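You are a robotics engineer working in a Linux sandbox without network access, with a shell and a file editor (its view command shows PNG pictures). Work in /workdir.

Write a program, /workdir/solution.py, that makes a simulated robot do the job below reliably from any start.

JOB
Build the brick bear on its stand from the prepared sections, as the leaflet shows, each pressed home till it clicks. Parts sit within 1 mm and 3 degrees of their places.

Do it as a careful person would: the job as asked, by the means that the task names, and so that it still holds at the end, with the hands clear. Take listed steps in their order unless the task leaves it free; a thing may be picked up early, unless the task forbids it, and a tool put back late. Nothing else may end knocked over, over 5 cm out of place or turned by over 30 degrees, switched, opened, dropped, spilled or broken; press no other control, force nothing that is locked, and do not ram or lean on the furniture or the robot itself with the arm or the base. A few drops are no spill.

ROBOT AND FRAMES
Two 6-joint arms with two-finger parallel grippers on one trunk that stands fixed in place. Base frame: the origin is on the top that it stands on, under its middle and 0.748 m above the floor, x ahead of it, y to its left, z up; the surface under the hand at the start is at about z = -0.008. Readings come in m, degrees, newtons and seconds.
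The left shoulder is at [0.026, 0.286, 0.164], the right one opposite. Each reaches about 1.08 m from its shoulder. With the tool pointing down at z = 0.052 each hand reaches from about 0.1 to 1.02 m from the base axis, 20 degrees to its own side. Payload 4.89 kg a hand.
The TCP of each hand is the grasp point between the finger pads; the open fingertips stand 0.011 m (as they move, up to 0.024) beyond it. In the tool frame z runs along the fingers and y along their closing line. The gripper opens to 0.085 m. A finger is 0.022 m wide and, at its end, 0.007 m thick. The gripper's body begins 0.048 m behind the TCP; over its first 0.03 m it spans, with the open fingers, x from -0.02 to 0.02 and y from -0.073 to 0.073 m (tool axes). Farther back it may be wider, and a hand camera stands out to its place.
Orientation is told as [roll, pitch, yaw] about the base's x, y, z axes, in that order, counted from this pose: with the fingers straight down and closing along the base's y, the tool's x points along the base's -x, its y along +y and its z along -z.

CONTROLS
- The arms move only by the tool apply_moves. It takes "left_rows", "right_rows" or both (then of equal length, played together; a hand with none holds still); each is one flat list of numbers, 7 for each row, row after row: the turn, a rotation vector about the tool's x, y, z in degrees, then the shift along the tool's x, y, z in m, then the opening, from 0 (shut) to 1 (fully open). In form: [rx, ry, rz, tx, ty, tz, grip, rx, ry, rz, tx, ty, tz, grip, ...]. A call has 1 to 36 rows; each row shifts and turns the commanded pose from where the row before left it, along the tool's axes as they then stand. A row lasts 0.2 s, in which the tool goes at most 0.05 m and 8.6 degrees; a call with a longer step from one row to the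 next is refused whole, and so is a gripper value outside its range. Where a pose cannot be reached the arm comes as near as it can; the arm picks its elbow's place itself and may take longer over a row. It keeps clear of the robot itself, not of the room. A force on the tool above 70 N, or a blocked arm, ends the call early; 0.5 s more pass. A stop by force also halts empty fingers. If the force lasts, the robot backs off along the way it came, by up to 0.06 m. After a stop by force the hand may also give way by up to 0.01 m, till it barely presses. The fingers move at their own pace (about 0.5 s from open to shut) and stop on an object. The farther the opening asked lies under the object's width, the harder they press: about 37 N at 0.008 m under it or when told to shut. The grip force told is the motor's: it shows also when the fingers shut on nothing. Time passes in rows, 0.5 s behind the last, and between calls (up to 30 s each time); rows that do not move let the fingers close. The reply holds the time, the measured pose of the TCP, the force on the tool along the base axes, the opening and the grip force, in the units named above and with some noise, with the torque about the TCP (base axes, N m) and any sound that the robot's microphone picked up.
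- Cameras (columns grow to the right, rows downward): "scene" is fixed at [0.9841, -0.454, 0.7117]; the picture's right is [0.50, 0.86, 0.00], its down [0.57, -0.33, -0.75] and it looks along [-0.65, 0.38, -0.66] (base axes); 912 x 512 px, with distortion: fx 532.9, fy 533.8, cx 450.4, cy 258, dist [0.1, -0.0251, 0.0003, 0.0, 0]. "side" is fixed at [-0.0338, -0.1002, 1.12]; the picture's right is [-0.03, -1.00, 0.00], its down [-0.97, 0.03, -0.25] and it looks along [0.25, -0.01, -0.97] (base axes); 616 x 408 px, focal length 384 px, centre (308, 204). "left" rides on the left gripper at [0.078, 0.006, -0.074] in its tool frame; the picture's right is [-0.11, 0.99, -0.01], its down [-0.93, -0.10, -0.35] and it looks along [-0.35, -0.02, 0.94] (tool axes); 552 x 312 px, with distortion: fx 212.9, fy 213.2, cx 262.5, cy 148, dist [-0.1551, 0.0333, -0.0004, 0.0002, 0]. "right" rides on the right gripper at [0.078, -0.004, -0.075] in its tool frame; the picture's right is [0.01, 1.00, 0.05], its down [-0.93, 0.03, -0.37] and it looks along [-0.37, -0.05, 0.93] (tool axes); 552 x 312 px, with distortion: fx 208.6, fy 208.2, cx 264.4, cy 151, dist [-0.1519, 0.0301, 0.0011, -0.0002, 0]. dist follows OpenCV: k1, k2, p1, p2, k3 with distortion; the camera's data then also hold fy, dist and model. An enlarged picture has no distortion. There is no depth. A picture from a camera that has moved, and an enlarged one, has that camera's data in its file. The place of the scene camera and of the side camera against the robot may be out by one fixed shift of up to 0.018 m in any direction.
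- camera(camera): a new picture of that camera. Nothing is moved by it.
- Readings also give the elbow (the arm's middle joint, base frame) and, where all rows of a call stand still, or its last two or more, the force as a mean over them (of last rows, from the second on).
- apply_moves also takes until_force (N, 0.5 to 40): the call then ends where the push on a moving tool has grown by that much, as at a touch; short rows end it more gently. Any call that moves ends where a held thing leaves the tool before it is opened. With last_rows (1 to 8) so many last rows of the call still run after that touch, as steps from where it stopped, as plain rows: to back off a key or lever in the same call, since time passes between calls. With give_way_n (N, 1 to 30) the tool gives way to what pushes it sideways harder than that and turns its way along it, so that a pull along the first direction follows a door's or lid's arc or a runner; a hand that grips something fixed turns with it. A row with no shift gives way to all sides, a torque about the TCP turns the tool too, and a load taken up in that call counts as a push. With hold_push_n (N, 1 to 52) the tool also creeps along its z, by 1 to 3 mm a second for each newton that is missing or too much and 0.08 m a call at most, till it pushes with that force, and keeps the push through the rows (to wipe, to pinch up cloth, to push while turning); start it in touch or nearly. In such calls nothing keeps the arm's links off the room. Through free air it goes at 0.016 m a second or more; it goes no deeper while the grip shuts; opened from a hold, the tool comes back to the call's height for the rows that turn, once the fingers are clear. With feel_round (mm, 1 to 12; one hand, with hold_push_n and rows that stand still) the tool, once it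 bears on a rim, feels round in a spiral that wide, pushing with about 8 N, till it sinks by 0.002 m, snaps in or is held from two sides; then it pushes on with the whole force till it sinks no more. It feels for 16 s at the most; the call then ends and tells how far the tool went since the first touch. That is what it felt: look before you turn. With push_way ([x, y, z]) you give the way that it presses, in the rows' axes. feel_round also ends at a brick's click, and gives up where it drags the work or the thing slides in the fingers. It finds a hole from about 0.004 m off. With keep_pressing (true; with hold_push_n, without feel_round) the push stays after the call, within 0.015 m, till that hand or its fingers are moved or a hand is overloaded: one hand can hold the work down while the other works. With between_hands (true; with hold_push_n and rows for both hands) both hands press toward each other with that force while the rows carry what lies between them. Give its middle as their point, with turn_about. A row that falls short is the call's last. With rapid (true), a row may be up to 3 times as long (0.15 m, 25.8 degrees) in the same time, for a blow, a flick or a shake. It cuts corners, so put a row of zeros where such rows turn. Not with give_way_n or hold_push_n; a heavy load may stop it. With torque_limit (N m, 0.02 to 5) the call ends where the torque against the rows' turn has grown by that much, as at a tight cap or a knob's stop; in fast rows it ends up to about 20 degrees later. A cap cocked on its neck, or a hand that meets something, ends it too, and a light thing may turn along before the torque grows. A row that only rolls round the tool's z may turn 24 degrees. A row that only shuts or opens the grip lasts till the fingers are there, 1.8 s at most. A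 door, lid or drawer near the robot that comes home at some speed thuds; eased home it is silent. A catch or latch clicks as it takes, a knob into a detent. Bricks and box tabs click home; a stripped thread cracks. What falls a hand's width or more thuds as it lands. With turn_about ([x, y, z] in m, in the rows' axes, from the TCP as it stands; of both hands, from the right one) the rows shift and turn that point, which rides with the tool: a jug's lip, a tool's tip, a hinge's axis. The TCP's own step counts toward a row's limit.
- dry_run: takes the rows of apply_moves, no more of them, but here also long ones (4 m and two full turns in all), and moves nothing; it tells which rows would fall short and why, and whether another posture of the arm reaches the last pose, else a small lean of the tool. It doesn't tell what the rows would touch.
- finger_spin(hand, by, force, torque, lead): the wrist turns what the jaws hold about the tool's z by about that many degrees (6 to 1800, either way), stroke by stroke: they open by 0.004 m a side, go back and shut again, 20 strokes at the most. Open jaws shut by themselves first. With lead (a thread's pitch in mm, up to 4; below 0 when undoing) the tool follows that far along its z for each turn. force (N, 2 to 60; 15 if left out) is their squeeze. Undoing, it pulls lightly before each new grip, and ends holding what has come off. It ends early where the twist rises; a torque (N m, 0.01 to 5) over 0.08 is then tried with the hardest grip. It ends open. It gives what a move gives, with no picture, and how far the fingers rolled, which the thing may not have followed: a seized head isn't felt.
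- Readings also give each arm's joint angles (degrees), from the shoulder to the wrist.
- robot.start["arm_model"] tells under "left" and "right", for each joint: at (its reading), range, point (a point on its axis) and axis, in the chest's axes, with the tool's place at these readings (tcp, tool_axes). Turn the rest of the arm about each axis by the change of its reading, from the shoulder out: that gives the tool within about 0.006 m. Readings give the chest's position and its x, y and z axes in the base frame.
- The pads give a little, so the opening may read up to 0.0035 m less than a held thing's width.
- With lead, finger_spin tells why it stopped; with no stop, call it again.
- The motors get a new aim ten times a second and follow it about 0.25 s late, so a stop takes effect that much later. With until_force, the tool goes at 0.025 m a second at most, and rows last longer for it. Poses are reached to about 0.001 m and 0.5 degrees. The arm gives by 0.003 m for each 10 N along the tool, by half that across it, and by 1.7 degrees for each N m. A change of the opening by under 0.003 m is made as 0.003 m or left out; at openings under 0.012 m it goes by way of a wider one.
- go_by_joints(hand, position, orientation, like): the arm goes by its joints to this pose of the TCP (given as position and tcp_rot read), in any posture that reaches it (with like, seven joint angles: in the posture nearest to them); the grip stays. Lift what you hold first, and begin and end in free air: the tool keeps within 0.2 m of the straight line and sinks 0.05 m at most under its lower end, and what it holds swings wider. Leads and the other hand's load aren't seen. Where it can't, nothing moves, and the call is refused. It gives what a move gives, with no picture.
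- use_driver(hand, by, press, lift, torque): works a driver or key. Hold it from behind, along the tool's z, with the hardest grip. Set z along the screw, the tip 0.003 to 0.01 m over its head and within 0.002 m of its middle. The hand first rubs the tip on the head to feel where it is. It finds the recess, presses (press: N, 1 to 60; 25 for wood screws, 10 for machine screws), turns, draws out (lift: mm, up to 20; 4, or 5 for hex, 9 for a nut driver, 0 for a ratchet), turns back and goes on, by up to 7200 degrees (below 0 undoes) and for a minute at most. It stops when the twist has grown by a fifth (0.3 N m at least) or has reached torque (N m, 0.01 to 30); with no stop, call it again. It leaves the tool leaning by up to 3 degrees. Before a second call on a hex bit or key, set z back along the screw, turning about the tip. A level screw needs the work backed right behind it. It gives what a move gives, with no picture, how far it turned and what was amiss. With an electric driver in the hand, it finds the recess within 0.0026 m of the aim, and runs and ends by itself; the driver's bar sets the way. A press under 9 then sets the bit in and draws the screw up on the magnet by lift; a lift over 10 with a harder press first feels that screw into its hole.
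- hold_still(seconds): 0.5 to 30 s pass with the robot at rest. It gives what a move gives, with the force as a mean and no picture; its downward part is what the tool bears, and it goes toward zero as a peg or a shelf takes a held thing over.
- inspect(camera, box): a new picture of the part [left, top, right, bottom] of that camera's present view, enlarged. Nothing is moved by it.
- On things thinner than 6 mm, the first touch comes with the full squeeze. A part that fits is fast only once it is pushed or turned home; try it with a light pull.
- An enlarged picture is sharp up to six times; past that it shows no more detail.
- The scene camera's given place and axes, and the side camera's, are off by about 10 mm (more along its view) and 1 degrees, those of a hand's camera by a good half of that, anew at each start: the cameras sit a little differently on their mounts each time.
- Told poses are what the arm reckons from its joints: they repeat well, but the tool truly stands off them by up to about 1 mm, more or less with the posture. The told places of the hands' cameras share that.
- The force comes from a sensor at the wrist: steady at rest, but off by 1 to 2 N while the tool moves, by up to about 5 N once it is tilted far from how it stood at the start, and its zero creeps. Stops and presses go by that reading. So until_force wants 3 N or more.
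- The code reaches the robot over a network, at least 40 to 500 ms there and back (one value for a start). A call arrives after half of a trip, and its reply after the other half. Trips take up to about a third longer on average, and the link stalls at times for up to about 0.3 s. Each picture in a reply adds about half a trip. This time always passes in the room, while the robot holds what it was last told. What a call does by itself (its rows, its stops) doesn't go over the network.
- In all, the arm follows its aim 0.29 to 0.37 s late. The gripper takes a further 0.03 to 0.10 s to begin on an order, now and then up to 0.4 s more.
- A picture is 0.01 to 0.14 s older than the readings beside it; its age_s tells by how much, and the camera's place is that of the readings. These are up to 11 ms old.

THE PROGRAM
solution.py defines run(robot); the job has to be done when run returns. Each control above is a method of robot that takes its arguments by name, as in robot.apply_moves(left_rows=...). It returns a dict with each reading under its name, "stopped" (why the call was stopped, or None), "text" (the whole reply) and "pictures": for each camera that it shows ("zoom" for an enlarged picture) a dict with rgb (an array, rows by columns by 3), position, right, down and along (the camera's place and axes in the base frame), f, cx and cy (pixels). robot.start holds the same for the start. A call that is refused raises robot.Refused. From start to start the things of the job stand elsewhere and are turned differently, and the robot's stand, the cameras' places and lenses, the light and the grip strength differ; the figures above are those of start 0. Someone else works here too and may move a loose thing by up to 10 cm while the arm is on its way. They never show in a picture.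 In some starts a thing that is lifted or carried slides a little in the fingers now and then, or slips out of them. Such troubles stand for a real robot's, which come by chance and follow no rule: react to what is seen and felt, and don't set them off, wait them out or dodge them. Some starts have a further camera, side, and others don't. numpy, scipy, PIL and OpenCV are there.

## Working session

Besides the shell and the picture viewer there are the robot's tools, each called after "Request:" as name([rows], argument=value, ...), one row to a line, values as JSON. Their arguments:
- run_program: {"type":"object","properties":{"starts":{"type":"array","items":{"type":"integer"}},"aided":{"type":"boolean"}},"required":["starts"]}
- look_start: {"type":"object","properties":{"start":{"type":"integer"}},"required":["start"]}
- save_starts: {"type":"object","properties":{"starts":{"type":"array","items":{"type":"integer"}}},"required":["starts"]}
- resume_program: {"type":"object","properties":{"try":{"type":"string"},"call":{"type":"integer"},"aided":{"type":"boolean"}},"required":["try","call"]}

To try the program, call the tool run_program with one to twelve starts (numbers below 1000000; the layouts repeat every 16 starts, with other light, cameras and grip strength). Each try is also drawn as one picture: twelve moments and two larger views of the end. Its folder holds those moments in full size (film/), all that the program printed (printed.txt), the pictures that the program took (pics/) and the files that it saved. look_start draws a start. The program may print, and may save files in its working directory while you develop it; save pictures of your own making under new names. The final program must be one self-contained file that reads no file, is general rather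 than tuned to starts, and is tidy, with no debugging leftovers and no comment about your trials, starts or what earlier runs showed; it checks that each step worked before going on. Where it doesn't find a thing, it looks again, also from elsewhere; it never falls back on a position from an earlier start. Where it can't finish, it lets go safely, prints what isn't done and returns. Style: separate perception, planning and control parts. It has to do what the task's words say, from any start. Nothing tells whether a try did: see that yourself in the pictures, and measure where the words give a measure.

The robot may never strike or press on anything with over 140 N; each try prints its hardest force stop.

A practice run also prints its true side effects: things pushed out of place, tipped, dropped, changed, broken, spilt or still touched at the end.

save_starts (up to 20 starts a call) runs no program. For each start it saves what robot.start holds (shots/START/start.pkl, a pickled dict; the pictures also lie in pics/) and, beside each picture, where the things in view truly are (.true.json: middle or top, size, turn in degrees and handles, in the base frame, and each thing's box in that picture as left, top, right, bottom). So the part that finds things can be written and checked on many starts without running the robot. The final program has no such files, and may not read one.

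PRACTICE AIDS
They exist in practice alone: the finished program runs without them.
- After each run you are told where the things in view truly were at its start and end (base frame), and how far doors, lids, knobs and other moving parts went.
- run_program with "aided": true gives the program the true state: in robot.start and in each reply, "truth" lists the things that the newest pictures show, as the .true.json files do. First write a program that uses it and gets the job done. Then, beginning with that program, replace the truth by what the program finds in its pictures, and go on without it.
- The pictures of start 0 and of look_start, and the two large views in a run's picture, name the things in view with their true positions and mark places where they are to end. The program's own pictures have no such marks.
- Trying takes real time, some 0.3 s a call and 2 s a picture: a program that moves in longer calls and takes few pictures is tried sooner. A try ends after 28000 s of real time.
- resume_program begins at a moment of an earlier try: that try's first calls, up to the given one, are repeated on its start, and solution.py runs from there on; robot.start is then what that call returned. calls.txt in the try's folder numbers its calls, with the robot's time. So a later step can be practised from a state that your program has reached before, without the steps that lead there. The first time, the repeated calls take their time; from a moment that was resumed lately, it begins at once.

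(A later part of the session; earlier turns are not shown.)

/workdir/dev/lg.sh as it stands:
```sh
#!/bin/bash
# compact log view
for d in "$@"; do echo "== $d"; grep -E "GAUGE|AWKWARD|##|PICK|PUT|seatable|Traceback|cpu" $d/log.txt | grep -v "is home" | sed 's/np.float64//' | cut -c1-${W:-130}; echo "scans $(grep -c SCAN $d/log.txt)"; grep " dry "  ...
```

```bash
cd /workdir && cat src/g_hand.py src/h_look.py
```

```text
# ======================================================================================
# Control: one hand
# ======================================================================================

MAX_ROWS = 36
STIFFNESS = 2.8 / MM


class Setback(Exception):
    """A step did not go as planned; it may be tried again."""


class Microphone:
    """Counts the joints that have clicked shut since the last finished step, less those that have popped open."""
    clicks = 0

    def listen(self, reading):
        heard = reading.get("heard") or ""
        self.clicks += heard.count("click") - heard.count("pop")


def zoom_box(lens, camera, points, margin):
    """The part of a camera's picture that holds the points with a margin round them."""
    seen = transform(inverse(camera), points)
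    pixels, border = lens.project(seen), margin * lens.focal[0] / max(seen[:, 2].mean(), 0.05)
    low, high = pixels.min(axis=0) - border, pixels.max(axis=0) + border
    half = lens.size / 2 * np.clip(((high - low) / lens.size).max(), 1 / 6, 0.98)
    middle = np.clip((low + high) / 2, half + 0.01, lens.size - half - 0.01)
    return [float(value) for value in (*(middle - half), *(middle + half))]


class FixedCamera:
    def __init__(self, robot, name):
        self.robot, self.name, self.mount = robot, name, Mount()
        self.first = View(robot.start["pictures"][name], self.mount)

    def look(self, points=None, margin=8 * MM):
        if points is None:
            return View(self.robot.camera(camera=self.name)["pictures"][self.name], self.mount)
        box = zoom_box(self.first.lens, self.first.pose, points, margin)
        return View(self.robot.inspect(camera=self.name, box=box)["pictures"]["zoom"], self.mount)


class Hand:
    """An arm with its gripper and camera. The load's pose is kept in the tool's axes."""

    def __init__(self, robot, side, scene, microphone):
        self.robot, self.side, self.reading, self.microphone = robot, side, robot.start, microphone
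        self.linkage, self.mount = Linkage(robot.start, side), Mount()
        self.plan = Planner(self, scene)
        self.aim, self.opening, self.load = self.pose, FULL_OPENING, None
        self.trail, self.parked, self.level = [], False, None
        picture = robot.start["pictures"][side]
        self.lens, self.bracket = Lens(picture), inverse(self.pose) @ told_pose(picture)

    @property
    def pose(self):
        rotation = turn("xyz", self.reading[self.side + "_tcp_rot"]) @ np.diag([-1.0, 1.0, -1.0])
        return frame(self.reading[self.side + "_position"], rotation)

    @property
    def width(self):
        return self.reading[self.side + "_gripper_width"]

    @property
    def force(self):
        return np.array(self.reading.get(self.side + "_mean force", self.reading[self.side + "_ft_force"]))

    def rows(self, poses):
        rows = []
        for before, after in zip([self.aim] + poses, poses):
            change = inverse(before) @ after
            rows += [*to_rotvec(change[:3, :3]), *change[:3, 3], np.clip(self.opening / FULL_OPENING, 0, 1)]
        return {self.side + "_rows": [float(value) for value in rows]}

    def reaches(self, route, then):
        stride = len(route) // (MAX_ROWS - len(then)) + 1
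        try:
            reply = self.robot.dry_run(**self.rows(route[::-stride][::-1] + then))
        except self.robot.Refused:
            return False
        return "every row is in reach" in reply["text"]

    def send(self, poses, **options):
        """Plays one call, and tells why it stopped early."""
        self.reading = self.robot.apply_moves(**self.rows(poses), **options)
        self.microphone.listen(self.reading)
        self.aim, self.parked = self.pose if self.reading["stopped"] else poses[-1], False
        return self.reading["stopped"]

    def follow(self, poses, rest=3):
        """Goes through free air, comes to rest, and draws the aim toward where the tool truly is."""
        self.trail, poses = [self.aim] + poses, poses + poses[-1:] * rest
        for first in range(0, len(poses), MAX_ROWS):
            if stopped := self.send(poses[first:first + MAX_ROWS]):
                raise Setback(f"the {self.side} arm was stopped: {stopped}")
        distance, angle = gap(self.aim, self.pose)
        share = 1.0 if distance > 1.3 * MM or angle > 0.7 else 0.25
        miss = inverse(self.aim) @ self.pose
        self.aim = self.aim @ frame(share * miss[:3, 3], from_rotvec(share * to_rotvec(miss[:3, :3])))
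        if distance > 0.015 or angle > 5:
            raise Setback(f"the {self.side} arm fell short")

    def move(self, pose, pace=0.04, rest=2):
        self.follow(self.linkage.way(self.aim, pose, pace), rest)

    def feel_to(self, pose, pace, force):
        """Goes toward a pose and tells whether something was touched on the way."""
        poses = self.linkage.way(self.aim, pose, pace) + [pose]
        return any(self.send(poses[first:first + MAX_ROWS], until_force=force)
                   for first in range(0, len(poses), MAX_ROWS))

    def set_opening(self, opening):
        self.opening = min(opening, FULL_OPENING)
        self.send([self.aim] * 3)

    def release(self):
        self.set_opening(self.width + 8 * MM)
        self.load = None

    def look(self, points=None, margin=8 * MM):
        """The camera's whole view, or an enlarged one that holds the points."""
        if points is None:
            picture = self.robot.camera(camera=self.side)["pictures"][self.side]
        else:
            box = zoom_box(self.lens, self.pose @ self.bracket @ self.mount.error, points, margin)
            picture = self.robot.inspect(camera=self.side, box=box)["pictures"]["zoom"]
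        tool = told_pose(picture) @ inverse(self.bracket)
        screens = [(grown(finger_boxes(self.width), 0.5 * MM if self.mount.gauged else 6 * MM), tool)]
        if self.load:
            screens.append((grown(self.load.shape.boxes, 1.5 * MM), tool @ self.load.pose))
        return View(picture, self.mount, screens, tool)

    def check_load(self):
        """Looks how the load sits in the fingers now, and tells whether it has stayed where it was."""
        load, self.load = self.load, None
        view = self.look(transform(self.pose, load.corners), 6 * MM)
        self.load = Thing(load.shape, fit_in_hand(view, load.shape, load.pose))
        distance, angle = gap(load.pose, self.load.pose)
        return distance < 1.8 * MM and angle < 2.5


class Touch:
    """Works a hand down toward a target pose in small steps, by the force at its wrist."""

    def __init__(self, hand, target):
        self.hand, self.target, self.zero = hand, target, np.zeros(3)

    @property
    def offset(self):
        return self.hand.pose[:3, 3] - self.target[:3, 3]

    @property
    def force(self):
        return self.hand.force - self.zero

    @property
    def clicked(self):
        return self.hand.microphone.clicks > 0

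    def go(self, aim):
        if stopped := self.hand.send([aim] * 4):
            raise Setback(f"the {self.hand.side} arm was stopped: {stopped}")

    def hover(self, pose):
        """Goes to a pose just above the work, takes out the arm's miss and zeroes the force."""
        hand = self.hand
        self.go(hand.aim)
        self.zero = hand.force
        hand.move(pose, 0.01)
        miss = to_rotvec(pose[:3, :3] @ hand.pose[:3, :3].T)
        self.go(frame(hand.aim[:3, 3] + pose[:3, 3] - hand.pose[:3, 3], from_rotvec(miss / 2) @ hand.aim[:3, :3]))
        self.go(hand.aim)
        if self.force[2] > 2.5:
            raise Setback("something was felt too early")
        self.zero = hand.force

    def push(self, depth):
        """One step down, giving way to what pushes sideways."""
        self.go(shifted(self.hand.aim, np.append(0.7 * self.force[:2] / STIFFNESS, -depth)))

    def bear(self):
        while self.force[2] < 2.0:
            if self.offset[2] < -5 * MM or self.hand.pose[2, 3] - self.hand.aim[2, 3] > 8 * MM:
                raise Setback("nothing was felt under the hand")
            self.push(2 * MM if 5 * MM < self.offset[2] < 16 * MM else MM)

    def press(self, enough):
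        """Presses until the force is enough for how far the tool has sunk, and eases off again."""
        start, top = self.hand.aim, self.offset[2]
        for _ in range(14):
            if self.force[2] > enough(top - self.offset[2]):
                break
            self.push(2 * MM)
        self.go(raised(start, self.offset[2] - top))

    def find_studs(self, strength, free_axes):
        """Slides the load to and fro under a light push until the studs hold it and it sinks onto them."""
        self.bear()
        level, centres = self.offset[2], []
        heading = np.degrees(np.arctan2(-self.offset[1], -self.offset[0]))
        promising = True
        for slide in range(24):
            if self.clicked or promising and level < 4.5 * MM:
                if slide:
                    self.push(0)
                    strength = min(strength + 1.5, 30)
                self.press(lambda sunk: 0 if self.clicked or sunk > 1.4 * MM
                           else strength if slide or sunk > 0.25 * MM else 7.5)
                if self.clicked or level - self.offset[2] > 0.9 * MM:
                    return True
            aim = self.hand.aim
            centres.append(aim[:3, 3] - self.offset + self.force / STIFFNESS)
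            spot = np.mean(centres, axis=0) + (1.2 + 0.03 * slide) * MM * turn("z", heading + 137 * slide)[:, 0]
            self.go(frame((*spot[:2], aim[2, 3]), aim[:3, :3]))
            held = np.linalg.norm(free_axes @ self.force) > 0.6 * self.force[2] + 0.5
            self.bear()
            if self.offset[2] < level - 3 * MM:
                level, held = self.offset[2], True
            promising = held or self.offset[2] < level - 0.35 * MM
        return self.clicked


# ======================================================================================
# Control: moving about and looking
# ======================================================================================

# Where the left hand looks over the table from, as x, y and the side its camera is on; the right mirrors them.
STATIONS = [(0.42, 0.15, 180), (0.22, -0.1, 0)]
MORE_STATIONS = [(0.42, -0.12, 180), (0.3, -0.05, 90), (0.33, 0.1, -90), (0.42, 0.2, 30), (0.48, 0.4, 180)]
SURVEY_HEIGHT, PARK_HEIGHT = 0.34, 0.55


class Crew:
    """The two hands, of which one works at a time, and what they have seen."""

    def __init__(self, robot):
        self.scene, self.microphone, self.done = Scene(), Microphone(), 0
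        self.hands = [Hand(robot, side, self.scene, self.microphone) for side in ("left", "right")]
        self.fixed = [FixedCamera(robot, name) for name in ("side", "scene") if name in robot.start["pictures"]]

    def go(self, hand, pose):
        route = hand.plan.route(pose)
        if not route:
            raise Setback(f"the {hand.side} arm has no free way")
        hand.follow(route)

    def rise(self, hand):
        """Goes straight up until the hand has room to open wide."""
        height = next((height for height in np.arange(0, 0.2, 0.02)
                       if hand.plan.clear([raised(hand.aim, height - 0.01)], 10 * MM, FULL_OPENING)
                       and hand.plan.clear([raised(hand.aim, height - 0.01)], 10 * MM)), HOVER)
        hand.move(raised(hand.aim, height), 0.015, rest=0)
        if not hand.load:
            hand.opening = FULL_OPENING

    def park(self, hand):
        if not hand.parked:
            linkage = hand.linkage
            position = linkage.around_base(0.3, 135 * linkage.outward, PARK_HEIGHT)
            pose = linkage.pose(position, np.clip(linkage.roll(hand.aim), -150, 150))
            if hand.trail and not hand.plan.route(pose) and hand.plan.clear(hand.trail, 2 * MM):
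                hand.follow(linkage.way(hand.aim, hand.trail[-1]) + hand.trail[::-1])
            self.go(hand, pose)
            hand.parked = True

    def use(self, hand):
        for other in self.hands:
            if other is not hand:
                self.park(other)
        if hand and hand.level is not None:
            self.scene.relevel(hand.level)

    def busy_first(self):
        return sorted(self.hands, key=lambda hand: hand.parked)

    def at_stations(self, stations):
        for hand in self.busy_first():
            self.use(hand)
            side = hand.linkage.outward
            for x, y, facing in stations:
                if route := hand.plan.route(tool_down((x, side * y, SURVEY_HEIGHT), side * facing)):
                    hand.follow(route)
                    yield hand

    def around(self, point):
        hand = self.busy_first()[0]
        roll = hand.linkage.roll(hand.aim)
        for change in (0, 120, 240):
            if route := hand.plan.viewpoint(point, 0.28, roll + change + np.array([0, 30, -30])):
                hand.follow(route)
                yield hand

    def everywhere(self):
        yield from self.at_stations(STATIONS)
        yield from self.at_stations(MORE_STATIONS)
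        self.use(None)
        yield from self.fixed

    def scan(self, camera, doubted=(), fallen=None):
        """Has a closer look at everything in a camera's view that the scene does not explain."""
        scene, view, tried = self.scene, camera.look(), []
        if not scene.leaflet and view.pose[0, 2] > 0.2 and (ends := find_leaflet_foot(view, scene.level)) is not None:
            scene.note_leaflet(view, ends)
        shapes = [bear_after(self.done), *dict.fromkeys(step.shape for step in STEPS[self.done:])]
        for _ in range(24):
            spots = [spot for spot in strange_spots(view, scene.level, scene.solids(8 * MM, doubted))
                     if all(np.linalg.norm(spot - other) > 0.02 for other in tried)]
            if not spots:
                break
            tried.append(spots[0])
            close = camera.look(spots[:1], 0.09)
            if body := identify(close, spots[0], shapes) or fallen and identify(close, spots[0], [fallen], True):
                scene.note(body)

    def search(self, cameras, found, **options):
        for camera in cameras:
            self.scan(camera, **options)
            if found():
                return True
        return False

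    def survey(self):
        def complete():
            wanted = [step.shape for step in STEPS]
            return scene.bear and scene.leaflet and all(len(scene.loose(s)) >= wanted.count(s) for s in wanted)

        scene = self.scene
        for hand in self.hands:
            if not hand.parked:
                hand.move(at_height(hand.aim, max(hand.aim[2, 3], SURVEY_HEIGHT + 0.02)))
        if not complete() and not self.search(self.everywhere(), complete) and not scene.bear:
            raise Setback("the stand was not found")

    def find_bear(self, cameras):
        old = self.scene.bear
        if not self.search(cameras, lambda: self.scene.bear is not old, doubted=[old]):
            raise Setback("the stand was not found again")

    def find_part(self, shape, near):
        cameras = itertools.chain(self.around(near), self.everywhere())
        if not self.search(cameras, lambda: self.scene.loose(shape), fallen=shape):
            raise Setback(f"no loose {shape.name} was found")

    def examine(self, hand, thing):
        """Looks closely at a thing that is meant to be in the hand's view, and fits it there."""
        view = hand.look(thing.corners, 18 * MM if hand.mount.gauged else 30 * MM)
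        view.screens += self.scene.solids(without=[thing])
        spot = view.onto_level(view.project(thing.middle), thing.corners[:, 2].min())
        body = identify(view, spot, [thing.shape], not thing.upright)
        if not body:
            body = fit_edges([Body(thing.shape, thing.pose, ON_TABLE, [view])], 3 * MM)
            coloured = patch_for(view, spot, [thing.shape]).likeness(thing.shape, body.pose)[1] > 0.5
            return body if body.support > (0.5 if coloured else 0.65) else None
        return body

    def touch_table(self, hand):
        for spot in self.scene.free_spots()[:40:2]:
            over = hand.linkage.pose(spot + (0, 0, tip_reach(0) + 0.02), 0)
            if hand.linkage.stretch(spot) < 0.2 and hand.plan.clear([over], 0.025, 0) and hand.plan.route(over):
                hand.opening = 0
                self.go(hand, raised(over, 0.04))
                if not hand.feel_to(over, 5 * MM, 6) and hand.feel_to(raised(over, -0.04), 1.2 * MM, 4):
                    hand.level = hand.pose[2, 3] - tip_reach(0)
                hand.move(raised(over, 0.05), 0.02)
                hand.opening = FULL_OPENING
                if hand.level is not None:
                    return
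        raise Setback(f"the {hand.side} hand did not find the table")

    def gauge(self, hand):
        """Finds the table's level by touch, and the camera's mount from several views of one thing."""
        scene = self.scene
        self.use(hand)
        if hand.level is None:
            self.touch_table(hand)
        scene.relevel(hand.level)
        scene.regauge()
        things = sorted([scene.bear, *scene.parts],
                        key=lambda thing: hand.linkage.stretch(thing.middle) - 6 * thing.shape.high[0])
        for thing in things[:4]:
            sightings = []
            for roll, height in ((0, 0.25), (-120, 0.11), (0, 0.08), (120, 0.11)):
                if route := hand.plan.viewpoint(thing.middle, scene.level + height, roll + np.array([0, 30, -30])):
                    hand.follow(route)
                    if body := self.examine(hand, thing):
                        sightings.append(body)
                        thing = scene.note(body)
            if len(sightings) > 2 and (body := gauge_mount(hand.mount, sightings, scene.level)):
                scene.regauge()
                scene.note(body)
                return
        raise Setback(f"the {hand.side} camera could not be gauged")
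```

```bash
cd /workdir && cat src/i_build.py dev/trace.py dev/lib.py dev/r.py
```

```text
# ======================================================================================
# Control: building
# ======================================================================================

ATTEMPTS = 8


class Builder:
    def __init__(self, robot):
        self.robot, self.crew = robot, Crew(robot)
        self.scene = self.crew.scene

    def seating_hands(self):
        """The hands that have the stand well within their range, the one at work first."""
        stretch = {hand: hand.linkage.stretch(self.scene.bear.middle) for hand in self.crew.busy_first()}
        return [hand for hand in stretch if stretch[hand] <= max(min(stretch.values()), 0.18)]

    def seaters(self, step):
        """Brings in each hand that can seat a section, with its grasps; one at full stretch only if no other can."""
        handy, found = self.seating_hands(), False
        for hand in dict.fromkeys(handy + self.crew.hands):
            if hand in handy or not found:
                self.crew.use(hand)
                if grasps := hand.plan.seat_grasps(step):
                    found = True
                    yield hand, grasps

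    def look_from_side(self, hand, part, tool):
        """Makes sure of the front of a section that looks much the same both ways round from above."""
        for angle in (90, -90, 60, -60, 120, -120):
            if route := hand.plan.route(raised(turned(tool, angle), HOVER + 0.02) @ frame((0.04, 0, 0))):
                hand.follow(route)
                return self.crew.examine(hand, part)
        return None

    def pick_up(self, hand, part, grasp, tool):
        crew, shape = self.crew, part.shape
        side = self.look_from_side(hand, part, tool) if shape in TWO_FACED and part.upright else None
        crew.go(hand, raised(tool, HOVER))
        body = crew.examine(hand, part)
        if not body:
            self.scene.parts.remove(part)
            count = len(self.scene.loose(shape))
            crew.search(crew.around(part.middle), lambda: len(self.scene.loose(shape)) > count, fallen=shape)
            raise Setback(f"the {shape.name} is not where it was")
        part.pose = facing_right_way(shape, body.pose, body.views + side.views) if side else body.pose
        part.pose = min(part.like_poses(), key=lambda pose: gap(pose @ grasp.tool, tool)[1])
        distance, angle = gap(part.pose @ grasp.tool, tool)
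        tool = part.pose @ grasp.tool
        opening = hand.plan.opening_for(part, tool, grasp.width)
        if distance > 0.015 or angle > 12 or not opening:
            raise Setback(f"the {shape.name} lies otherwise than was planned for")
        hand.opening = opening
        hand.move(raised(tool, HOVER - 0.015))
        if hand.feel_to(tool, 5 * MM, 8):
            crew.rise(hand)
            crew.search(crew.around(part.middle), lambda: True)
            raise Setback(f"the fingers met something on their way to the {shape.name}")
        hand.send([tool] * 2)
        miss = inverse(hand.pose) @ tool
        hand.set_opening(0)
        if abs(hand.width - grasp.width) > 3 * MM:
            hand.set_opening(opening)
            raise Setback(f"the fingers did not close well on the {shape.name}")
        self.scene.parts.remove(part)
        centred = frame(miss[:3, 3] * (1, 0, 1), turn("y", to_rotvec(miss[:3, :3])[1]))
        hand.load = Thing(shape, centred @ inverse(grasp.tool))
        hand.move(raised(tool, HOVER), 0.015, rest=0)

    def put_down(self, hand):
        avoid = [hand.aim[:3, 3]]
        for _ in range(3):
            hand.check_load()
            tool = hand.plan.put_down(avoid)
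            if tool is None:
                break
            self.crew.go(hand, raised(tool, HOVER))
            if not hand.feel_to(raised(tool, 12 * MM), 5 * MM, 6):
                hand.feel_to(raised(tool, -4 * MM), 1 * MM, 4)
                if hand.width < 3 * MM:
                    raise Setback(f"the {hand.load.shape.name} slipped out of the fingers")
                self.scene.parts.append(settled(Thing(hand.load.shape, hand.pose @ hand.load.pose), self.scene.level))
                hand.release()
                self.crew.rise(hand)
                return
            hand.move(raised(tool, HOVER), 0.015)
            avoid.append(tool[:3, 3])
        raise Setback(f"no free spot was found for the {hand.load.shape.name}")

    def ferry(self, parts):
        """Takes one of the parts with either hand and stands it on a roomy spot that both can reach."""
        pairs = sorted(itertools.product(self.crew.hands, parts),
                       key=lambda pair: pair[0].linkage.stretch(pair[1].middle) + 0.1 * pair[0].parked)
        for hand, part in pairs:
            self.crew.use(hand)
            if choice := hand.plan.pick([part], moving_grasps(part)):
                self.pick_up(hand, *choice)
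                self.put_down(hand)
                return True
        return False

    def will_be_awkward(self, part):
        """Whether no seating hand will get at a part once the bear has grown up to its step."""
        index = max(index for index, step in enumerate(STEPS) if step.shape is part.shape)
        plans = [Planner(hand, self.scene.before_step(index)) for hand in self.seating_hands()]
        return not any(plan.pick([part], plan.seat_grasps(STEPS[index])) for plan in plans)

    def fetch(self, step):
        """The hand that holds the step's section, ready to seat it."""
        crew, scene = self.crew, self.scene
        for _ in range(4):
            if not scene.loose(step.shape):
                crew.find_part(step.shape, crew.busy_first()[0].aim[:3, 3])
            parts = scene.loose(step.shape)
            hand = None
            for hand, grasps in self.seaters(step):
                if choice := hand.plan.pick([part for part in parts if part.upright], grasps):
                    self.pick_up(hand, *choice)
                    return hand
            neighbours = [other for other in scene.parts if other not in parts
                          and any(np.linalg.norm(other.middle - part.middle) < 0.1 for part in parts)]
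            if not hand or not (self.ferry(parts) or self.ferry(neighbours)):
                break
        raise Setback(f"no hand can take the {step.shape.name} to its seat")

    def sight_seat(self, hand, step):
        """Carries the load to above the bear and measures both; gives the pose where the load belongs."""
        top = Assembly([(shape, place) for shape, place in self.scene.bear.shape.members
                        if place[2, 3] + shape.high[2] > step.place[2, 3] - 0.015])
        for needed in (0.62, 0.55, 0.48):
            bear = self.scene.bear
            self.crew.go(hand, hand.plan.seat_poses(step, hand.load.pose)[0])
            if not hand.check_load():
                raise Setback(f"the {step.shape.name} slid in the fingers")
            view = hand.look(transform(bear.pose, top.corners))
            spread = [2 * MM, 2 * MM, 0.5 * MM, 0.1, 0.1, 2]
            body = fit_edges([Body(top, bear.pose, spread, [view], pivot=step.place[:3, 3])], 4 * MM)
            if body.support > needed:
                bear.pose = frame((*body.pose[:2, 3], self.scene.level), turn("z", yaw_of(body.pose)))
                return body.pose @ step.place
            self.crew.find_bear(self.crew.around(bear.middle))
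        raise Setback("the seat could not be made out")

    def insert(self, hand, step, goal):
        """Lowers the load onto its seat and tells whether it found the studs."""
        shape, to_tool = step.shape, inverse(hand.load.pose)
        above = raised(goal, self.scene.bear.shape.high[2] - step.place[2, 3] + 0.02)
        outward = frame((MM * (shape is ARM), 0, 0))
        entry = 3.5 * MM + EAR.high[2] * (shape is HAT)
        hand.move(above @ outward @ outward @ to_tool, 0.02)
        if hand.feel_to(raised(goal, entry + 4 * MM) @ outward @ outward @ to_tool, 4 * MM, 5):
            raise Setback(f"the {shape.name} met something above its seat")
        if not hand.check_load():
            raise Setback(f"the {shape.name} slid in the fingers")
        touch = Touch(hand, goal @ to_tool)
        touch.hover(raised(goal, entry) @ outward @ to_tool)
        free_axes = goal[:3, 1:2].T if shape in (ARM, HAT) else goal[:3, :2].T
        if touch.find_studs(17 if shape in (HIP, CHEST, SCARF, HEAD) else 9, free_axes):
            return True
        hand.move(at_height(hand.aim, (above @ to_tool)[2, 3]), 5 * MM)
        return False

    def tamp(self, hand, step):
        """Presses a section home from above with shut fingers; tells whether it clicked and lies as low as it should."""
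        shape, overhangs = step.shape, step.shape in OVERHANGS
        spot = transform(self.scene.bear.pose @ step.place, OVERHANGS.get(shape, (0, 0, shape.high[2])))
        tool = raised(tool_down(spot, yaw_of(hand.aim)), tip_reach(0))
        hand.move(at_height(hand.aim, max(tool[2, 3] + 7 * MM, hand.aim[2, 3])), 0.012, rest=0)
        hand.move(at_height(tool, hand.aim[2, 3]), rest=1)
        hand.set_opening(0)
        if hand.width > 3 * MM:
            hand.release()
            self.crew.rise(hand)
            return False
        touch = Touch(hand, tool)
        touch.hover(raised(tool, 4.5 * MM))
        touch.bear()
        firm, most = (15, 26) if overhangs else (24, 42)
        touch.press(lambda sunk: firm if touch.clicked else most)
        low = -2 * MM < touch.offset[2] < 2.8 * MM
        self.crew.rise(hand)
        return touch.clicked and low

    def view_section(self, hand, step):
        """The fit of a section near its place on the bear and how far it is off that place, or None."""
        bear, roll = self.scene.bear, hand.linkage.roll(hand.aim)
        part = Thing(step.shape, bear.pose @ step.place)
        under = Assembly([(shape, place) for shape, place in bear.shape.members if place is not step.place
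                          and -0.015 < place[2, 3] + shape.high[2] - step.place[2, 3] < 0.03])
        others = [(shape.boxes, bear.pose @ place) for shape, place in bear.shape.members if place is not step.place]
        for change in (0, 90, -90):
            rolls = roll + change + np.array([0, 180, 30, -30])
            if route := hand.plan.viewpoint(part.middle, bear.corners[:, 2].max() + 0.04, rolls):
                hand.follow(route)
                view = hand.look(part.corners, 20 * MM)
                fingers = view.screens
                view.screens = fingers + others + [(grown(step.shape.boxes, MM), part.pose)]
                seat = fit_edges([Body(under, bear.pose, [MM, MM, 0.3 * MM, 0.1, 0.1, 0.5], [view])], 2 * MM)
                view.screens = fingers + others
                body = fit_edges([Body(step.shape, part.pose, [2 * MM] * 3 + [1, 1, 3], [view])], 3 * MM)
                if body.support > 0.55:
                    return body, gap(seat.pose @ step.place, body.pose)
        return None

    def press_home(self, hand, step):
        """Lets go of a section that sits on its studs, presses it home and makes sure that it is."""
        scene, done = self.scene, self.crew.done
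        hand.release()
        scene.bear.shape = bear_after(done + 1)
        if self.tamp(hand, step):
            return
        seen = self.view_section(hand, step)
        if seen and seen[1][0] < 1.1 * MM and seen[1][1] < 2.5:
            return
        scene.bear.shape = bear_after(done)
        if seen:
            scene.parts.append(Thing(step.shape, seen[0].pose))
        raise Setback(f"the {step.name} did not go home")

    def build(self, step):
        self.scene.bear.shape = bear_after(self.crew.done)
        hand = self.fetch(step)
        try:
            if not any(self.insert(hand, step, self.sight_seat(hand, step)) for _ in range(2)):
                raise Setback(f"the {step.name} did not find its studs")
        except Setback:
            if self.crew.microphone.clicks <= 0:
                raise
        self.press_home(hand, step)
        self.crew.done += 1
        self.crew.microphone.clicks = 0

    def let_go(self):
        """Gets the hands clear of the work, and stands what they hold on the table."""
        for hand in self.crew.hands:
            if hand.parked:
                continue
            if hand.load and hand.width < 3 * MM:
                shape, hand.load = hand.load.shape, None
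                count = len(self.scene.loose(shape))
                self.crew.rise(hand)
                self.crew.search(self.crew.around(hand.aim[:3, 3]), lambda: len(self.scene.loose(shape)) > count,
                                 fallen=shape)
            self.crew.rise(hand)
            if hand.load:
                self.put_down(hand)

    def persist(self, action, *arguments):
        """Does an action, and begins it anew with empty hands after a setback."""
        for attempt in range(ATTEMPTS):
            try:
                if attempt:
                    self.let_go()
                return action(*arguments)
            except (Setback, self.robot.Refused) as setback:
                print(f"Setback: {setback}.")
        raise Setback("there were too many setbacks in a row")

    def work(self):
        crew = self.crew
        self.persist(crew.survey)
        for hand in crew.busy_first():
            self.persist(crew.gauge, hand)
        self.persist(crew.use, None)
        for part in [part for part in self.scene.parts if self.will_be_awkward(part)]:
            self.persist(lambda: part in self.scene.parts and self.ferry([part]))
        for step in STEPS:
            self.persist(self.build, step)
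            print(f"The {step.name} is home.")

    def withdraw(self):
        self.let_go()
        self.crew.use(None)


def run(robot):
    builder = Builder(robot)
    for stage in (builder.work, lambda: builder.persist(builder.withdraw)):
        try:
            stage()
        except Setback as setback:
            print(f"Giving up: {setback}.")
    missing = [step.name for step in STEPS[builder.crew.done:]]
    print(f"Not done: {', '.join(missing)}." if missing else "The bear is built.")

# ---- development tracing (not part of the final program)
import builtins,pickle,time,traceback
np.set_printoptions(precision=2,suppress=True,linewidth=200)
_S=[]; _T=[0.0]; _B=[]; _REC=[]
def log(*a): builtins.print(' '.join(' '.join(str(x) for x in ('%.0f'%_T[0],)+a).split()),file=open('log.txt','a'))
def print(*a):
    log('##',*a)
    if 'is home' not in a[0] and a[0] not in _S: _S.append(a[0]); builtins.print(a[0][:90])
def pv(T): return np.concatenate([T[:3,3]*1000,to_rotvec(T[:3,:3])])
def pw(T): return np.round(T[:3,3]*1000,1).tolist(),round(float(yaw_of(T)),1),round(float(tilt_of(T)),1)
def hook(owner,name,after=None,before=None):
    f=owner[name] if isinstance(owner,dict) else getattr(owner,name)
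    def g(*a,**k):
        if before: before(*a,**k)
        r=f(*a,**k)
        if after: after(r,*a,**k)
        return r
    owner.__setitem__(name,g) if isinstance(owner,dict) else setattr(owner,name,g)
G=globals()
def _send(r,h,poses,**k):
    _T[0]=h.reading['time']
    if r or h.reading.get('heard'): log('  !',h.side,r and (r[11:17]+r.split(':')[1][:26]),h.reading.get('heard'),h.force,pw(h.pose)[0] if r else '')
hook(Hand,'send',_send)
def _view(r,v,picture,*a,**k): v.picture=picture
hook(View,'__init__',_view)
def _id(r,view,spot,shapes,any_face=False):
    log(' id',len(_REC),np.round(spot*1000).tolist(),len(shapes),any_face,r and (r.shape.name,pw(r.pose),'%.2f %.2f'%(r.support,r.likeness)))
    _REC.append(dict(kind='id',picture=view.picture,error=view.mount.error,gauged=view.mount.gauged,screens=view.screens,spot=spot,shapes=[s.name for s in shapes],any_face=any_face,result=r and (r.shape.name,r.pose,r.support,r.likeness),done=_B[0].crew.done))
hook(G,'identify',_id)
def _ih(r,view,shape,held):
    log(' inhand',len(_REC),pv(inverse(held)@r))
    _REC.append(dict(kind='hand',picture=view.picture,error=view.mount.error,gauged=True,screens=view.screens,tool=view.tool,shape=shape.name,held=held,result=r))
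hook(G,'fit_in_hand',_ih)
hook(G,'gauge_mount',lambda r,m,s,l: log('GAUGE',pv(m.error),'level %.4f'%l,np.array([b.support for b in s]),r and (r.shape.name,round(r.support,2),pw(r.pose))))
hook(G,'find_leaflet_foot',lambda r,*a: log('leaflet',r is not None and np.round(r,3).tolist()))
hook(Crew,'scan',before=lambda c,cam,**k: log('SCAN',getattr(cam,'side',None) and (cam.side,pw(cam.pose))))
hook(Crew,'park',before=lambda c,h: h.parked or log('park',h.side))
hook(Builder,'__init__',lambda r,b,robot: _B.append(b))
hook(Builder,'pick_up',before=lambda b,h,p,g,t: log('PICK',h.side,p.shape.name,pw(p.pose),'roll %.0f'%h.linkage.roll(t),'w',g.width))
hook(Builder,'put_down',lambda r,b,h: log('PUT',h.side,pw(b.scene.parts[-1].pose)))
hook(Builder,'will_be_awkward',lambda r,b,p: log('part',p.shape.name,pw(p.pose),'AWKWARD'*r))
hook(Builder,'tamp',lambda r,b,h,s: log('TAMPED',r,h.microphone.clicks),before=lambda *a: log('TAMP'))
hook(Builder,'view_section',lambda r,*a: log('SECTION',r and (r[0].support,r[1])))
hook(Builder,'insert',lambda r,*a: log('INSERTED',r))
def _snap(b,step):
    log('STEP',step.name); sc=b.scene
    pickle.dump(dict(t=_T[0],done=b.crew.done,level=sc.level,parts=[(p.shape.name,p.pose) for p in sc.parts],bear=sc.bear.pose,leaflet=sc.leaflet and (sc.leaflet.shape.boxes,sc.leaflet.pose),
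        hands=[{k:getattr(h,k) for k in('aim','opening','parked','level')}|dict(error=h.mount.error) for h in b.crew.hands],arm_model=b.robot.start['arm_model']),open('snap_%02d_%d.pkl'%(b.crew.done,_T[0]),'wb'))
hook(Builder,'build',before=_snap)
def _fe(r,bodies,reach,mount=None):
    if isinstance(r.shape,Assembly) and r.pivot.any(): log(' bear',pv(inverse(r.guess)@r.pose),'%.2f'%r.support)
hook(G,'fit_edges',_fe)
import sys
def _go(r,t,aim):
    R=_B[0].scene.bear.pose[:3,:3]
    log('   ',sys._getframe(2).f_code.co_name,t.offset@R*1000,to_rotvec(t.hand.pose[:3,:3]@t.target[:3,:3].T)@R,t.force@R)
hook(Touch,'go',_go)
class _Robot:
    def __init__(s,r): s.r=r
    def __getattr__(s,k): return getattr(s.r,k)
    def dry_run(s,**k):
        r=s.r.dry_run(**k)
        if 'every row is in reach' not in r['text']: log('  dry',list(k)[0][0],len(list(k.values())[0])//7,r['text'].split('(',1)[-1][:52])
        return r
_run=run
def run(robot):
    try: _run(_Robot(robot))
    except SystemExit: pass
    except Exception: log(traceback.format_exc()); builtins.print(traceback.format_exc()[-600:])
    for d in _REC: d['picture']=dict(d['picture'],rgb=cv2.imencode('.png',np.asarray(d['picture']['rgb'],np.uint8))[1])
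    pickle.dump(_REC,open('rec.pkl','wb')); log('cpu',time.process_time())
import glob,pickle,sys,time,os
import numpy as np
from PIL import Image
np.set_printoptions(precision=2,suppress=True,linewidth=200)
for _f in sorted(glob.glob('/workdir/src/*.py')):
    exec(compile(open(_f).read(),_f,'exec'),globals())
SHAPES = [STAND, BOOT, LEG, HIP, CHEST, SCARF, ARM, HEAD, EAR, HAT]
BY={s.name:s for s in SHAPES}
def tshape(t):
    n=t['name'].replace('brick bear ','').replace('weighted ',''); return BY.get(n)
def tpose(t,flip=0):
    s=tshape(t); R=turn('z',t['yaw']+flip); p=np.array(t['centre'])-R@s.middle; p[2]=t['foot_top_z'][0]
    return frame(p,R)
def tposes(TT):
    out=[];na=0
    for t in TT:
        s=tshape(t)
        if s is None: continue
        out.append((s,tpose(t,180 if (s is ARM and na==0) else 0),t)); na+=s is ARM
    return out
def overlay(view,bodies,k=1):
    im=cv2.resize((view.rgb*255).astype(np.uint8),None,fx=k,fy=k,interpolation=cv2.INTER_CUBIC)
    for b in bodies:
        m=EdgeMatches(b,view,b.visible_edges(view),0.5*MM); a=m.agreement()
        for p,w in zip(view.project(transform(b.pose,m.points)),a):
            q=((p+.5)*k-.5)*16
            cv2.circle(im,(int(q[0]),int(q[1])),18,(0,255,255) if w>.35 else (255,0,255),-1,cv2.LINE_AA,4)
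    return im
def sheet(ims,cols,out):
    h=max(i.shape[0] for i in ims);w=max(i.shape[1] for i in ims)
    M=np.zeros((h*((len(ims)+cols-1)//cols),w*cols,3),np.uint8)
    for i,im in enumerate(ims): M[(i//cols)*h:(i//cols)*h+im.shape[0],(i%cols)*w:(i%cols)*w+im.shape[1]]=im
    Image.fromarray(M).save(out)
def pv(T): return np.concatenate([T[:3,3]*1000,to_rotvec(T[:3,:3])])
def load_rec(d):
    R=pickle.load(open(f'/workdir/runs/{d}/rec.pkl','rb'))
    return R
def rview(r):
    pic=dict(r['picture']); pic['rgb']=cv2.imdecode(pic['rgb'],1)
    m=Mount(); m.error,m.gauged=r['error'],r['gauged']
    return View(pic,m,r['screens'],r.get('tool'))
def rshapes(r): return [bear_after(r['done']) if n=='bear' else BY[n] for n in r['shapes']]
def pw(T): return np.round(T[:3,3]*1000,1).tolist(),round(float(yaw_of(T)),1),round(float(tilt_of(T)),1)
def rshow(r):
    v=rview(r); b=[]
    if r['kind']=='id' and r['result']:
        n,pose=r['result'][:2]; b=[Body(bear_after(r['done']) if n=='bear' else BY[n],pose,ON_TABLE,[v])]
    if r['kind']=='hand': b=[Body(BY[r['shape']],v.tool@r['result'],ON_TABLE,[v])]
    return overlay(v,b)
class FakeRobot:
    class Refused(Exception): pass
    def __init__(s,n): s.start=pickle.load(open(f'/workdir/shots/{n%16}/start.pkl','rb'))
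    def dry_run(s,**k): return dict(text='every row is in reach')
def load_snap(d,pat='*',i=-1):
    f=sorted(glob.glob(f'/workdir/runs/{d}/snap_{pat}.pkl'),key=lambda f:int(f.split('_')[-1][:-4]))[i]; S=pickle.load(open(f,'rb'))
    b=Builder(FakeRobot(int(d.split('start')[1]))); sc=b.scene; sc.level=S['level']; b.crew.done=S['done']
    sc.parts=[Thing(BY[n],p) for n,p in S['parts']]; sc.bear=Thing(bear_after(S['done']),S['bear'])
    if S['leaflet']: sc.leaflet=Thing(Leaflet(S['leaflet'][0][0,1,0]*2),S['leaflet'][1])
    for h,x in zip(b.crew.hands,S['hands']):
        for k in('aim','opening','parked','level'): setattr(h,k,x[k])
        h.mount.error,h.mount.gauged=x['error'],True
    return b
def why(h,pose,opening=FULL_OPENING,without=()):
    L=h.linkage.balls(pose)
    if L is None: return 'reach/roll %.0f'%h.linkage.roll(pose)
    P=transform(pose,hand_points(opening))@np.eye(3,4); out=[]
    for t in h.plan.scene.things():
        if t in without: continue
        for nm,B in(('link',L),('hand',P)):
            d=box_distance(transform(inverse(t.pose),B[:,:3])[:,None],t.shape.boxes[:,0],t.shape.boxes[:,1]).min(axis=1)-B[:,3]
            if d.min()<0.008: out.append((getattr(t.shape,'name',type(t.shape).__name__),nm,int(d.argmin()//9) if nm=='link' else np.round(hand_points(opening)[d.argmin()]*1000).tolist(),round(float(d.min()*1000))))
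    return out
def truth_builder(n):
    import json
    T={}
    for f in glob.glob(f'/workdir/shots/{n}/pics/*.true.json'):
        J=json.load(open(f)); J=J if isinstance(J,list) else J.get('things',J)
        for t in J: T[(t['name'],tuple(t['centre']))]=t
    b=Builder(FakeRobot(n)); sc=b.scene
    for s,p,t in tposes(list(T.values())):
        if s is STAND: sc.bear=Thing(bear_after(0),p); sc.level=p[2,3]
        else: sc.parts.append(Thing(s,p))
    t=[t for t in T.values() if 'leaflet' in t['name']][0]; w,d,h=t['size']
    sc.leaflet=Thing(Leaflet(w),frame((*t['centre'][:2],t['foot_top_z'][0]),turn('z',t['yaw']+90))@frame((-d/2,0,0)))
    for h in b.crew.hands: h.aim=h.linkage.pose(h.linkage.around_base(0.3,135*h.linkage.outward,PARK_HEIGHT),0); h.parked=True
    return b
exec(open('/workdir/dev/lib.py').read())
ims=[]
for a in sys.argv[2:]:
    d,ii=a.split(':'); R=load_rec(d)
    for i in ii.split(','):
        im=rshow(R[int(i)]); cv2.putText(im,d+':'+i,(4,14),0,0.45,(0,255,0)); ims.append(im)
sheet(ims,int(sys.argv[1]),'/tmp/r.png')
```

```bash
cd /workdir && W=110 dev/lg.sh runs/028_start13 runs/028_start7
```

```text
== runs/028_start13
83 GAUGE [ 0.47 -0.86 -3.06 0.38 0.35 0.34] level -0.0027 [0.95 0.88 0.91 0.81] ('chest piece', (0.86), ([397.
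146 GAUGE [ 3.08 2.44 -0.49 -0.06 -0.4 -0.81] level -0.0027 [0.85 0.92 0.77 0.85] ('bear', (0.83), ([388.1, -2
154 part head ([38.4, 135.3, -2.7], -152.5, 0.0) AWKWARD
154 part leg ([36.9, -248.8, -2.7], 26.0, 0.0) AWKWARD
154 part arm ([251.9, -394.2, -2.7], 76.6, 0.0) AWKWARD
154 PICK right head ([38.4, 135.3, -2.7], -152.5, 0.0) roll -43 w 0.048
183 ## Setback: the head lies otherwise than was planned for.
185 PICK right head ([36.5, 132.7, -3.0], 28.7, 0.0) roll -42 w 0.048
222 PUT right ([316.5, 120.5, -2.7], 90.1, 0.0)
236 PICK left leg ([36.9, -248.8, -2.7], 26.0, 0.0) roll 16 w 0.032
278 PUT left ([320.5, -120.6, -2.7], 90.0, 0.0)
278 PICK left arm ([251.9, -394.2, -2.7], 76.6, 0.0) roll 48 w 0.032
310 PUT left ([299.7, 220.0, -2.7], 0.2, 0.0)
318 PICK right boot ([248.5, 37.1, -2.7], -98.7, 0.0) roll 29 w 0.048
410 PICK right boot ([389.5, 184.4, -2.7], 36.2, 0.0) roll 167 w 0.048
497 PICK right leg ([320.5, -120.6, -2.7], 90.0, 0.0) roll -29 w 0.032
571 PICK right leg ([223.8, -144.6, -2.7], 64.6, 0.0) roll 30 w 0.032
663 PICK right hip piece ([393.4, 263.8, -2.7], -94.5, 0.0) roll 32 w 0.048
762 PICK right chest piece ([397.9, -56.8, -2.7], 120.3, 0.0) roll -91 w 0.048
846 PICK right scarf ([313.3, 9.5, -2.7], 124.9, 0.0) roll -9 w 0.048
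861 ## Setback: the fingers did not close well on the scarf.
862 PICK right scarf ([314.0, 8.2, -3.0], 126.2, 0.0) roll -8 w 0.048
869 ## Setback: the scarf is not where it was.
877 PICK right scarf ([275.6, -59.3, -2.8], 125.4, 0.0) roll -5 w 0.048
994 ## Setback: the scarf did not go home.
996 PICK right scarf ([389.5, -262.5, 103.9], -161.4, 0.1) roll -76 w 0.048
1080 PICK right arm ([208.3, -41.1, -2.7], 119.9, 0.0) roll 71 w 0.016
1171 PICK right arm ([299.7, 220.0, -2.7], 0.2, 0.0) roll 122 w 0.016
1253 PICK right head ([316.5, 120.5, -2.7], 90.1, 0.0) roll -142 w 0.048
1272 ## Setback: the head lies otherwise than was planned for.
1274 PICK right head ([317.0, 120.5, -2.9], -89.5, 0.0) roll 39 w 0.048
1284 ## Setback: the head lies otherwise than was planned for.
1286 PICK right head ([317.0, 120.3, -2.9], 90.5, 0.0) roll -141 w 0.048
1302 ## Setback: the head lies otherwise than was planned for.
1304 PICK right head ([317.0, 120.3, -3.0], -89.5, 0.0) roll 39 w 0.048
1314 ## Setback: the head lies otherwise than was planned for.
1316 PICK right head ([316.8, 120.0, -3.2], 90.5, 0.0) roll -141 w 0.048
1332 ## Setback: the head lies otherwise than was planned for.
1333 PICK right head ([316.9, 120.6, -3.1], -89.5, 0.0) roll 39 w 0.048
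1344 ## Setback: the head lies otherwise than was planned for.
1345 PICK right head ([317.0, 120.0, -2.9], 90.5, 0.0) roll -141 w 0.048
1361 ## Setback: the head lies otherwise than was planned for.
1363 PICK right head ([317.0, 120.6, -2.8], -89.5, 0.0) roll 39 w 0.048
1374 ## Setback: the head lies otherwise than was planned for.
1374 ## Giving up: there were too many setbacks in a row.
1389 ## Not done: head, first ear, second ear, hat.
1389 cpu 68.73020094
scans 3

== runs/028_start7
70 GAUGE [-3.73 -6.47 6.67 -0.07 0.3 -0.69] level -0.0042 [0.77 0.84 0.82 0.85] ('bear', (0.81), ([317.7, 4.0,
120 GAUGE [-3.72 0.7 -2.92 0.35 0.01 -0.8 ] level -0.0043 [0.93 0.85 0.86 0.84] ('bear', (0.82), ([316.9, 3.7,
132 part arm ([253.0, 445.9, -4.3], -102.4, 0.0) AWKWARD
132 PICK left arm ([253.0, 445.9, -4.2], -102.4, 0.0) roll -42 w 0.032
176 PUT left ([200.6, -220.4, -4.2], -0.0, 0.0)
176 PICK left boot ([391.3, 245.6, -4.2], 8.3, 0.0) roll 16 w 0.048
255 PICK left boot ([210.0, 172.5, -4.2], 63.0, 0.0) roll -86 w 0.048
329 PICK left leg ([441.7, -152.5, -4.2], 67.6, 0.0) roll 23 w 0.032
407 PICK left leg ([336.3, 350.1, -4.2], 35.1, 0.0) roll 21 w 0.032
478 PICK left hip piece ([314.5, -292.6, -4.2], -46.6, 0.0) roll 14 w 0.048
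560 PICK left chest piece ([503.3, 140.8, -4.2], -66.7, 0.0) roll -49 w 0.048
640 PICK left scarf ([251.7, -138.1, -4.2], 44.1, 0.0) roll 12 w 0.048
709 PICK left arm ([200.6, -220.4, -4.2], -0.0, 0.0) roll 66 w 0.016
786 PICK left arm ([281.4, 166.5, -4.2], 145.3, 0.0) roll -9 w 0.016
866 PICK left head ([438.9, -38.8, -4.2], 125.6, 0.0) roll -17 w 0.048
879 ## Setback: the head lies otherwise than was planned for.
881 PICK left head ([436.6, -38.1, -4.1], -54.5, 0.0) roll -17 w 0.048
958 PICK left ear ([429.7, 81.9, -4.2], 177.6, 0.0) roll -156 w 0.016
1031 PICK left ear ([519.1, -276.3, -4.2], 22.3, 0.0) roll 70 w 0.016
1104 PICK left hat ([350.2, -180.6, -4.2], 9.9, 0.0) roll -27 w 0.032
1242 ## The bear is built.
1242 cpu 50.870890203
scans 1
 2 l the arm would meet the robot's body;;
```

```bash
cd /workdir && awk '$1>=1253 && $1<=1290' runs/028_start13/log.txt | cut -c1-160; awk '$1>=866 && $1<=900' runs/028_start7/log.txt | grep -v "^[0-9]* \(hover\|push\|find\|press\)" | cut -c1-160; grep "'head'" runs/028_start7/log.txt | head -3 | cut -c1-160
```

```text
1253 TAMPED True 1
1253 ## The second arm is home.
1253 STEP head
1253 PICK right head ([316.5, 120.5, -2.7], 90.1, 0.0) roll -142 w 0.048
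1261 id 74 [307.0, 121.0, -3.0] 1 False ('head', ([317.2, 119.9, -3.2], -89.4, 0.0), '0.78 2.67')
1272 id 75 [320.0, 110.0, -3.0] 1 False ('head', ([317.0, 120.5, -2.9], 90.5, 0.0), '0.80 2.68')
1272 ## Setback: the head lies otherwise than was planned for.
1274 STEP head
1274 PICK right head ([317.0, 120.5, -2.9], -89.5, 0.0) roll 39 w 0.048
1279 id 76 [327.0, 120.0, -3.0] 1 False ('head', ([317.0, 120.8, -3.1], 90.4, 0.1), '0.76 2.82')
1284 id 77 [313.0, 131.0, -3.0] 1 False ('head', ([317.0, 120.3, -2.9], 90.5, 0.0), '0.77 2.65')
1284 ## Setback: the head lies otherwise than was planned for.
1286 STEP head
1286 PICK right head ([317.0, 120.3, -2.9], 90.5, 0.0) roll -141 w 0.048
866 TAMPED True 1
866 ## The second arm is home.
866 STEP head
866 PICK left head ([438.9, -38.8, -4.2], 125.6, 0.0) roll -17 w 0.048
874 id 53 [429.0, -46.0, -4.0] 1 False ('head', ([437.0, -38.5, -4.6], -54.5, 0.1), '0.75 2.84')
879 id 54 [450.0, -46.0, -4.0] 1 False ('head', ([436.6, -38.1, -4.1], 125.5, 0.0), '0.80 2.75')
879 ## Setback: the head lies otherwise than was planned for.
881 STEP head
881 PICK left head ([436.6, -38.1, -4.1], -54.5, 0.0) roll -17 w 0.048
885 id 55 [420.0, -50.0, -4.0] 1 False ('head', ([437.0, -38.8, -4.7], -54.5, 0.1), '0.76 2.84')
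890 id 56 [440.0, -51.0, -4.0] 1 False ('head', ([436.9, -38.2, -4.3], 125.5, 0.0), '0.80 2.76')
17 id 1 [448.0, -52.0, 0.0] 10 False ('head', ([438.8, -36.9, 4.7], 124.8, 0.3), '0.86 3.01')
874 id 53 [429.0, -46.0, -4.0] 1 False ('head', ([437.0, -38.5, -4.6], -54.5, 0.1), '0.75 2.84')
879 id 54 [450.0, -46.0, -4.0] 1 False ('head', ([436.6, -38.1, -4.1], 125.5, 0.0), '0.80 2.75')
```

```bash
cd /workdir && python3 dev/r.py 3 028_start13:74,75,76,77 028_start7:53,54,1
```

```text
(no output)
```

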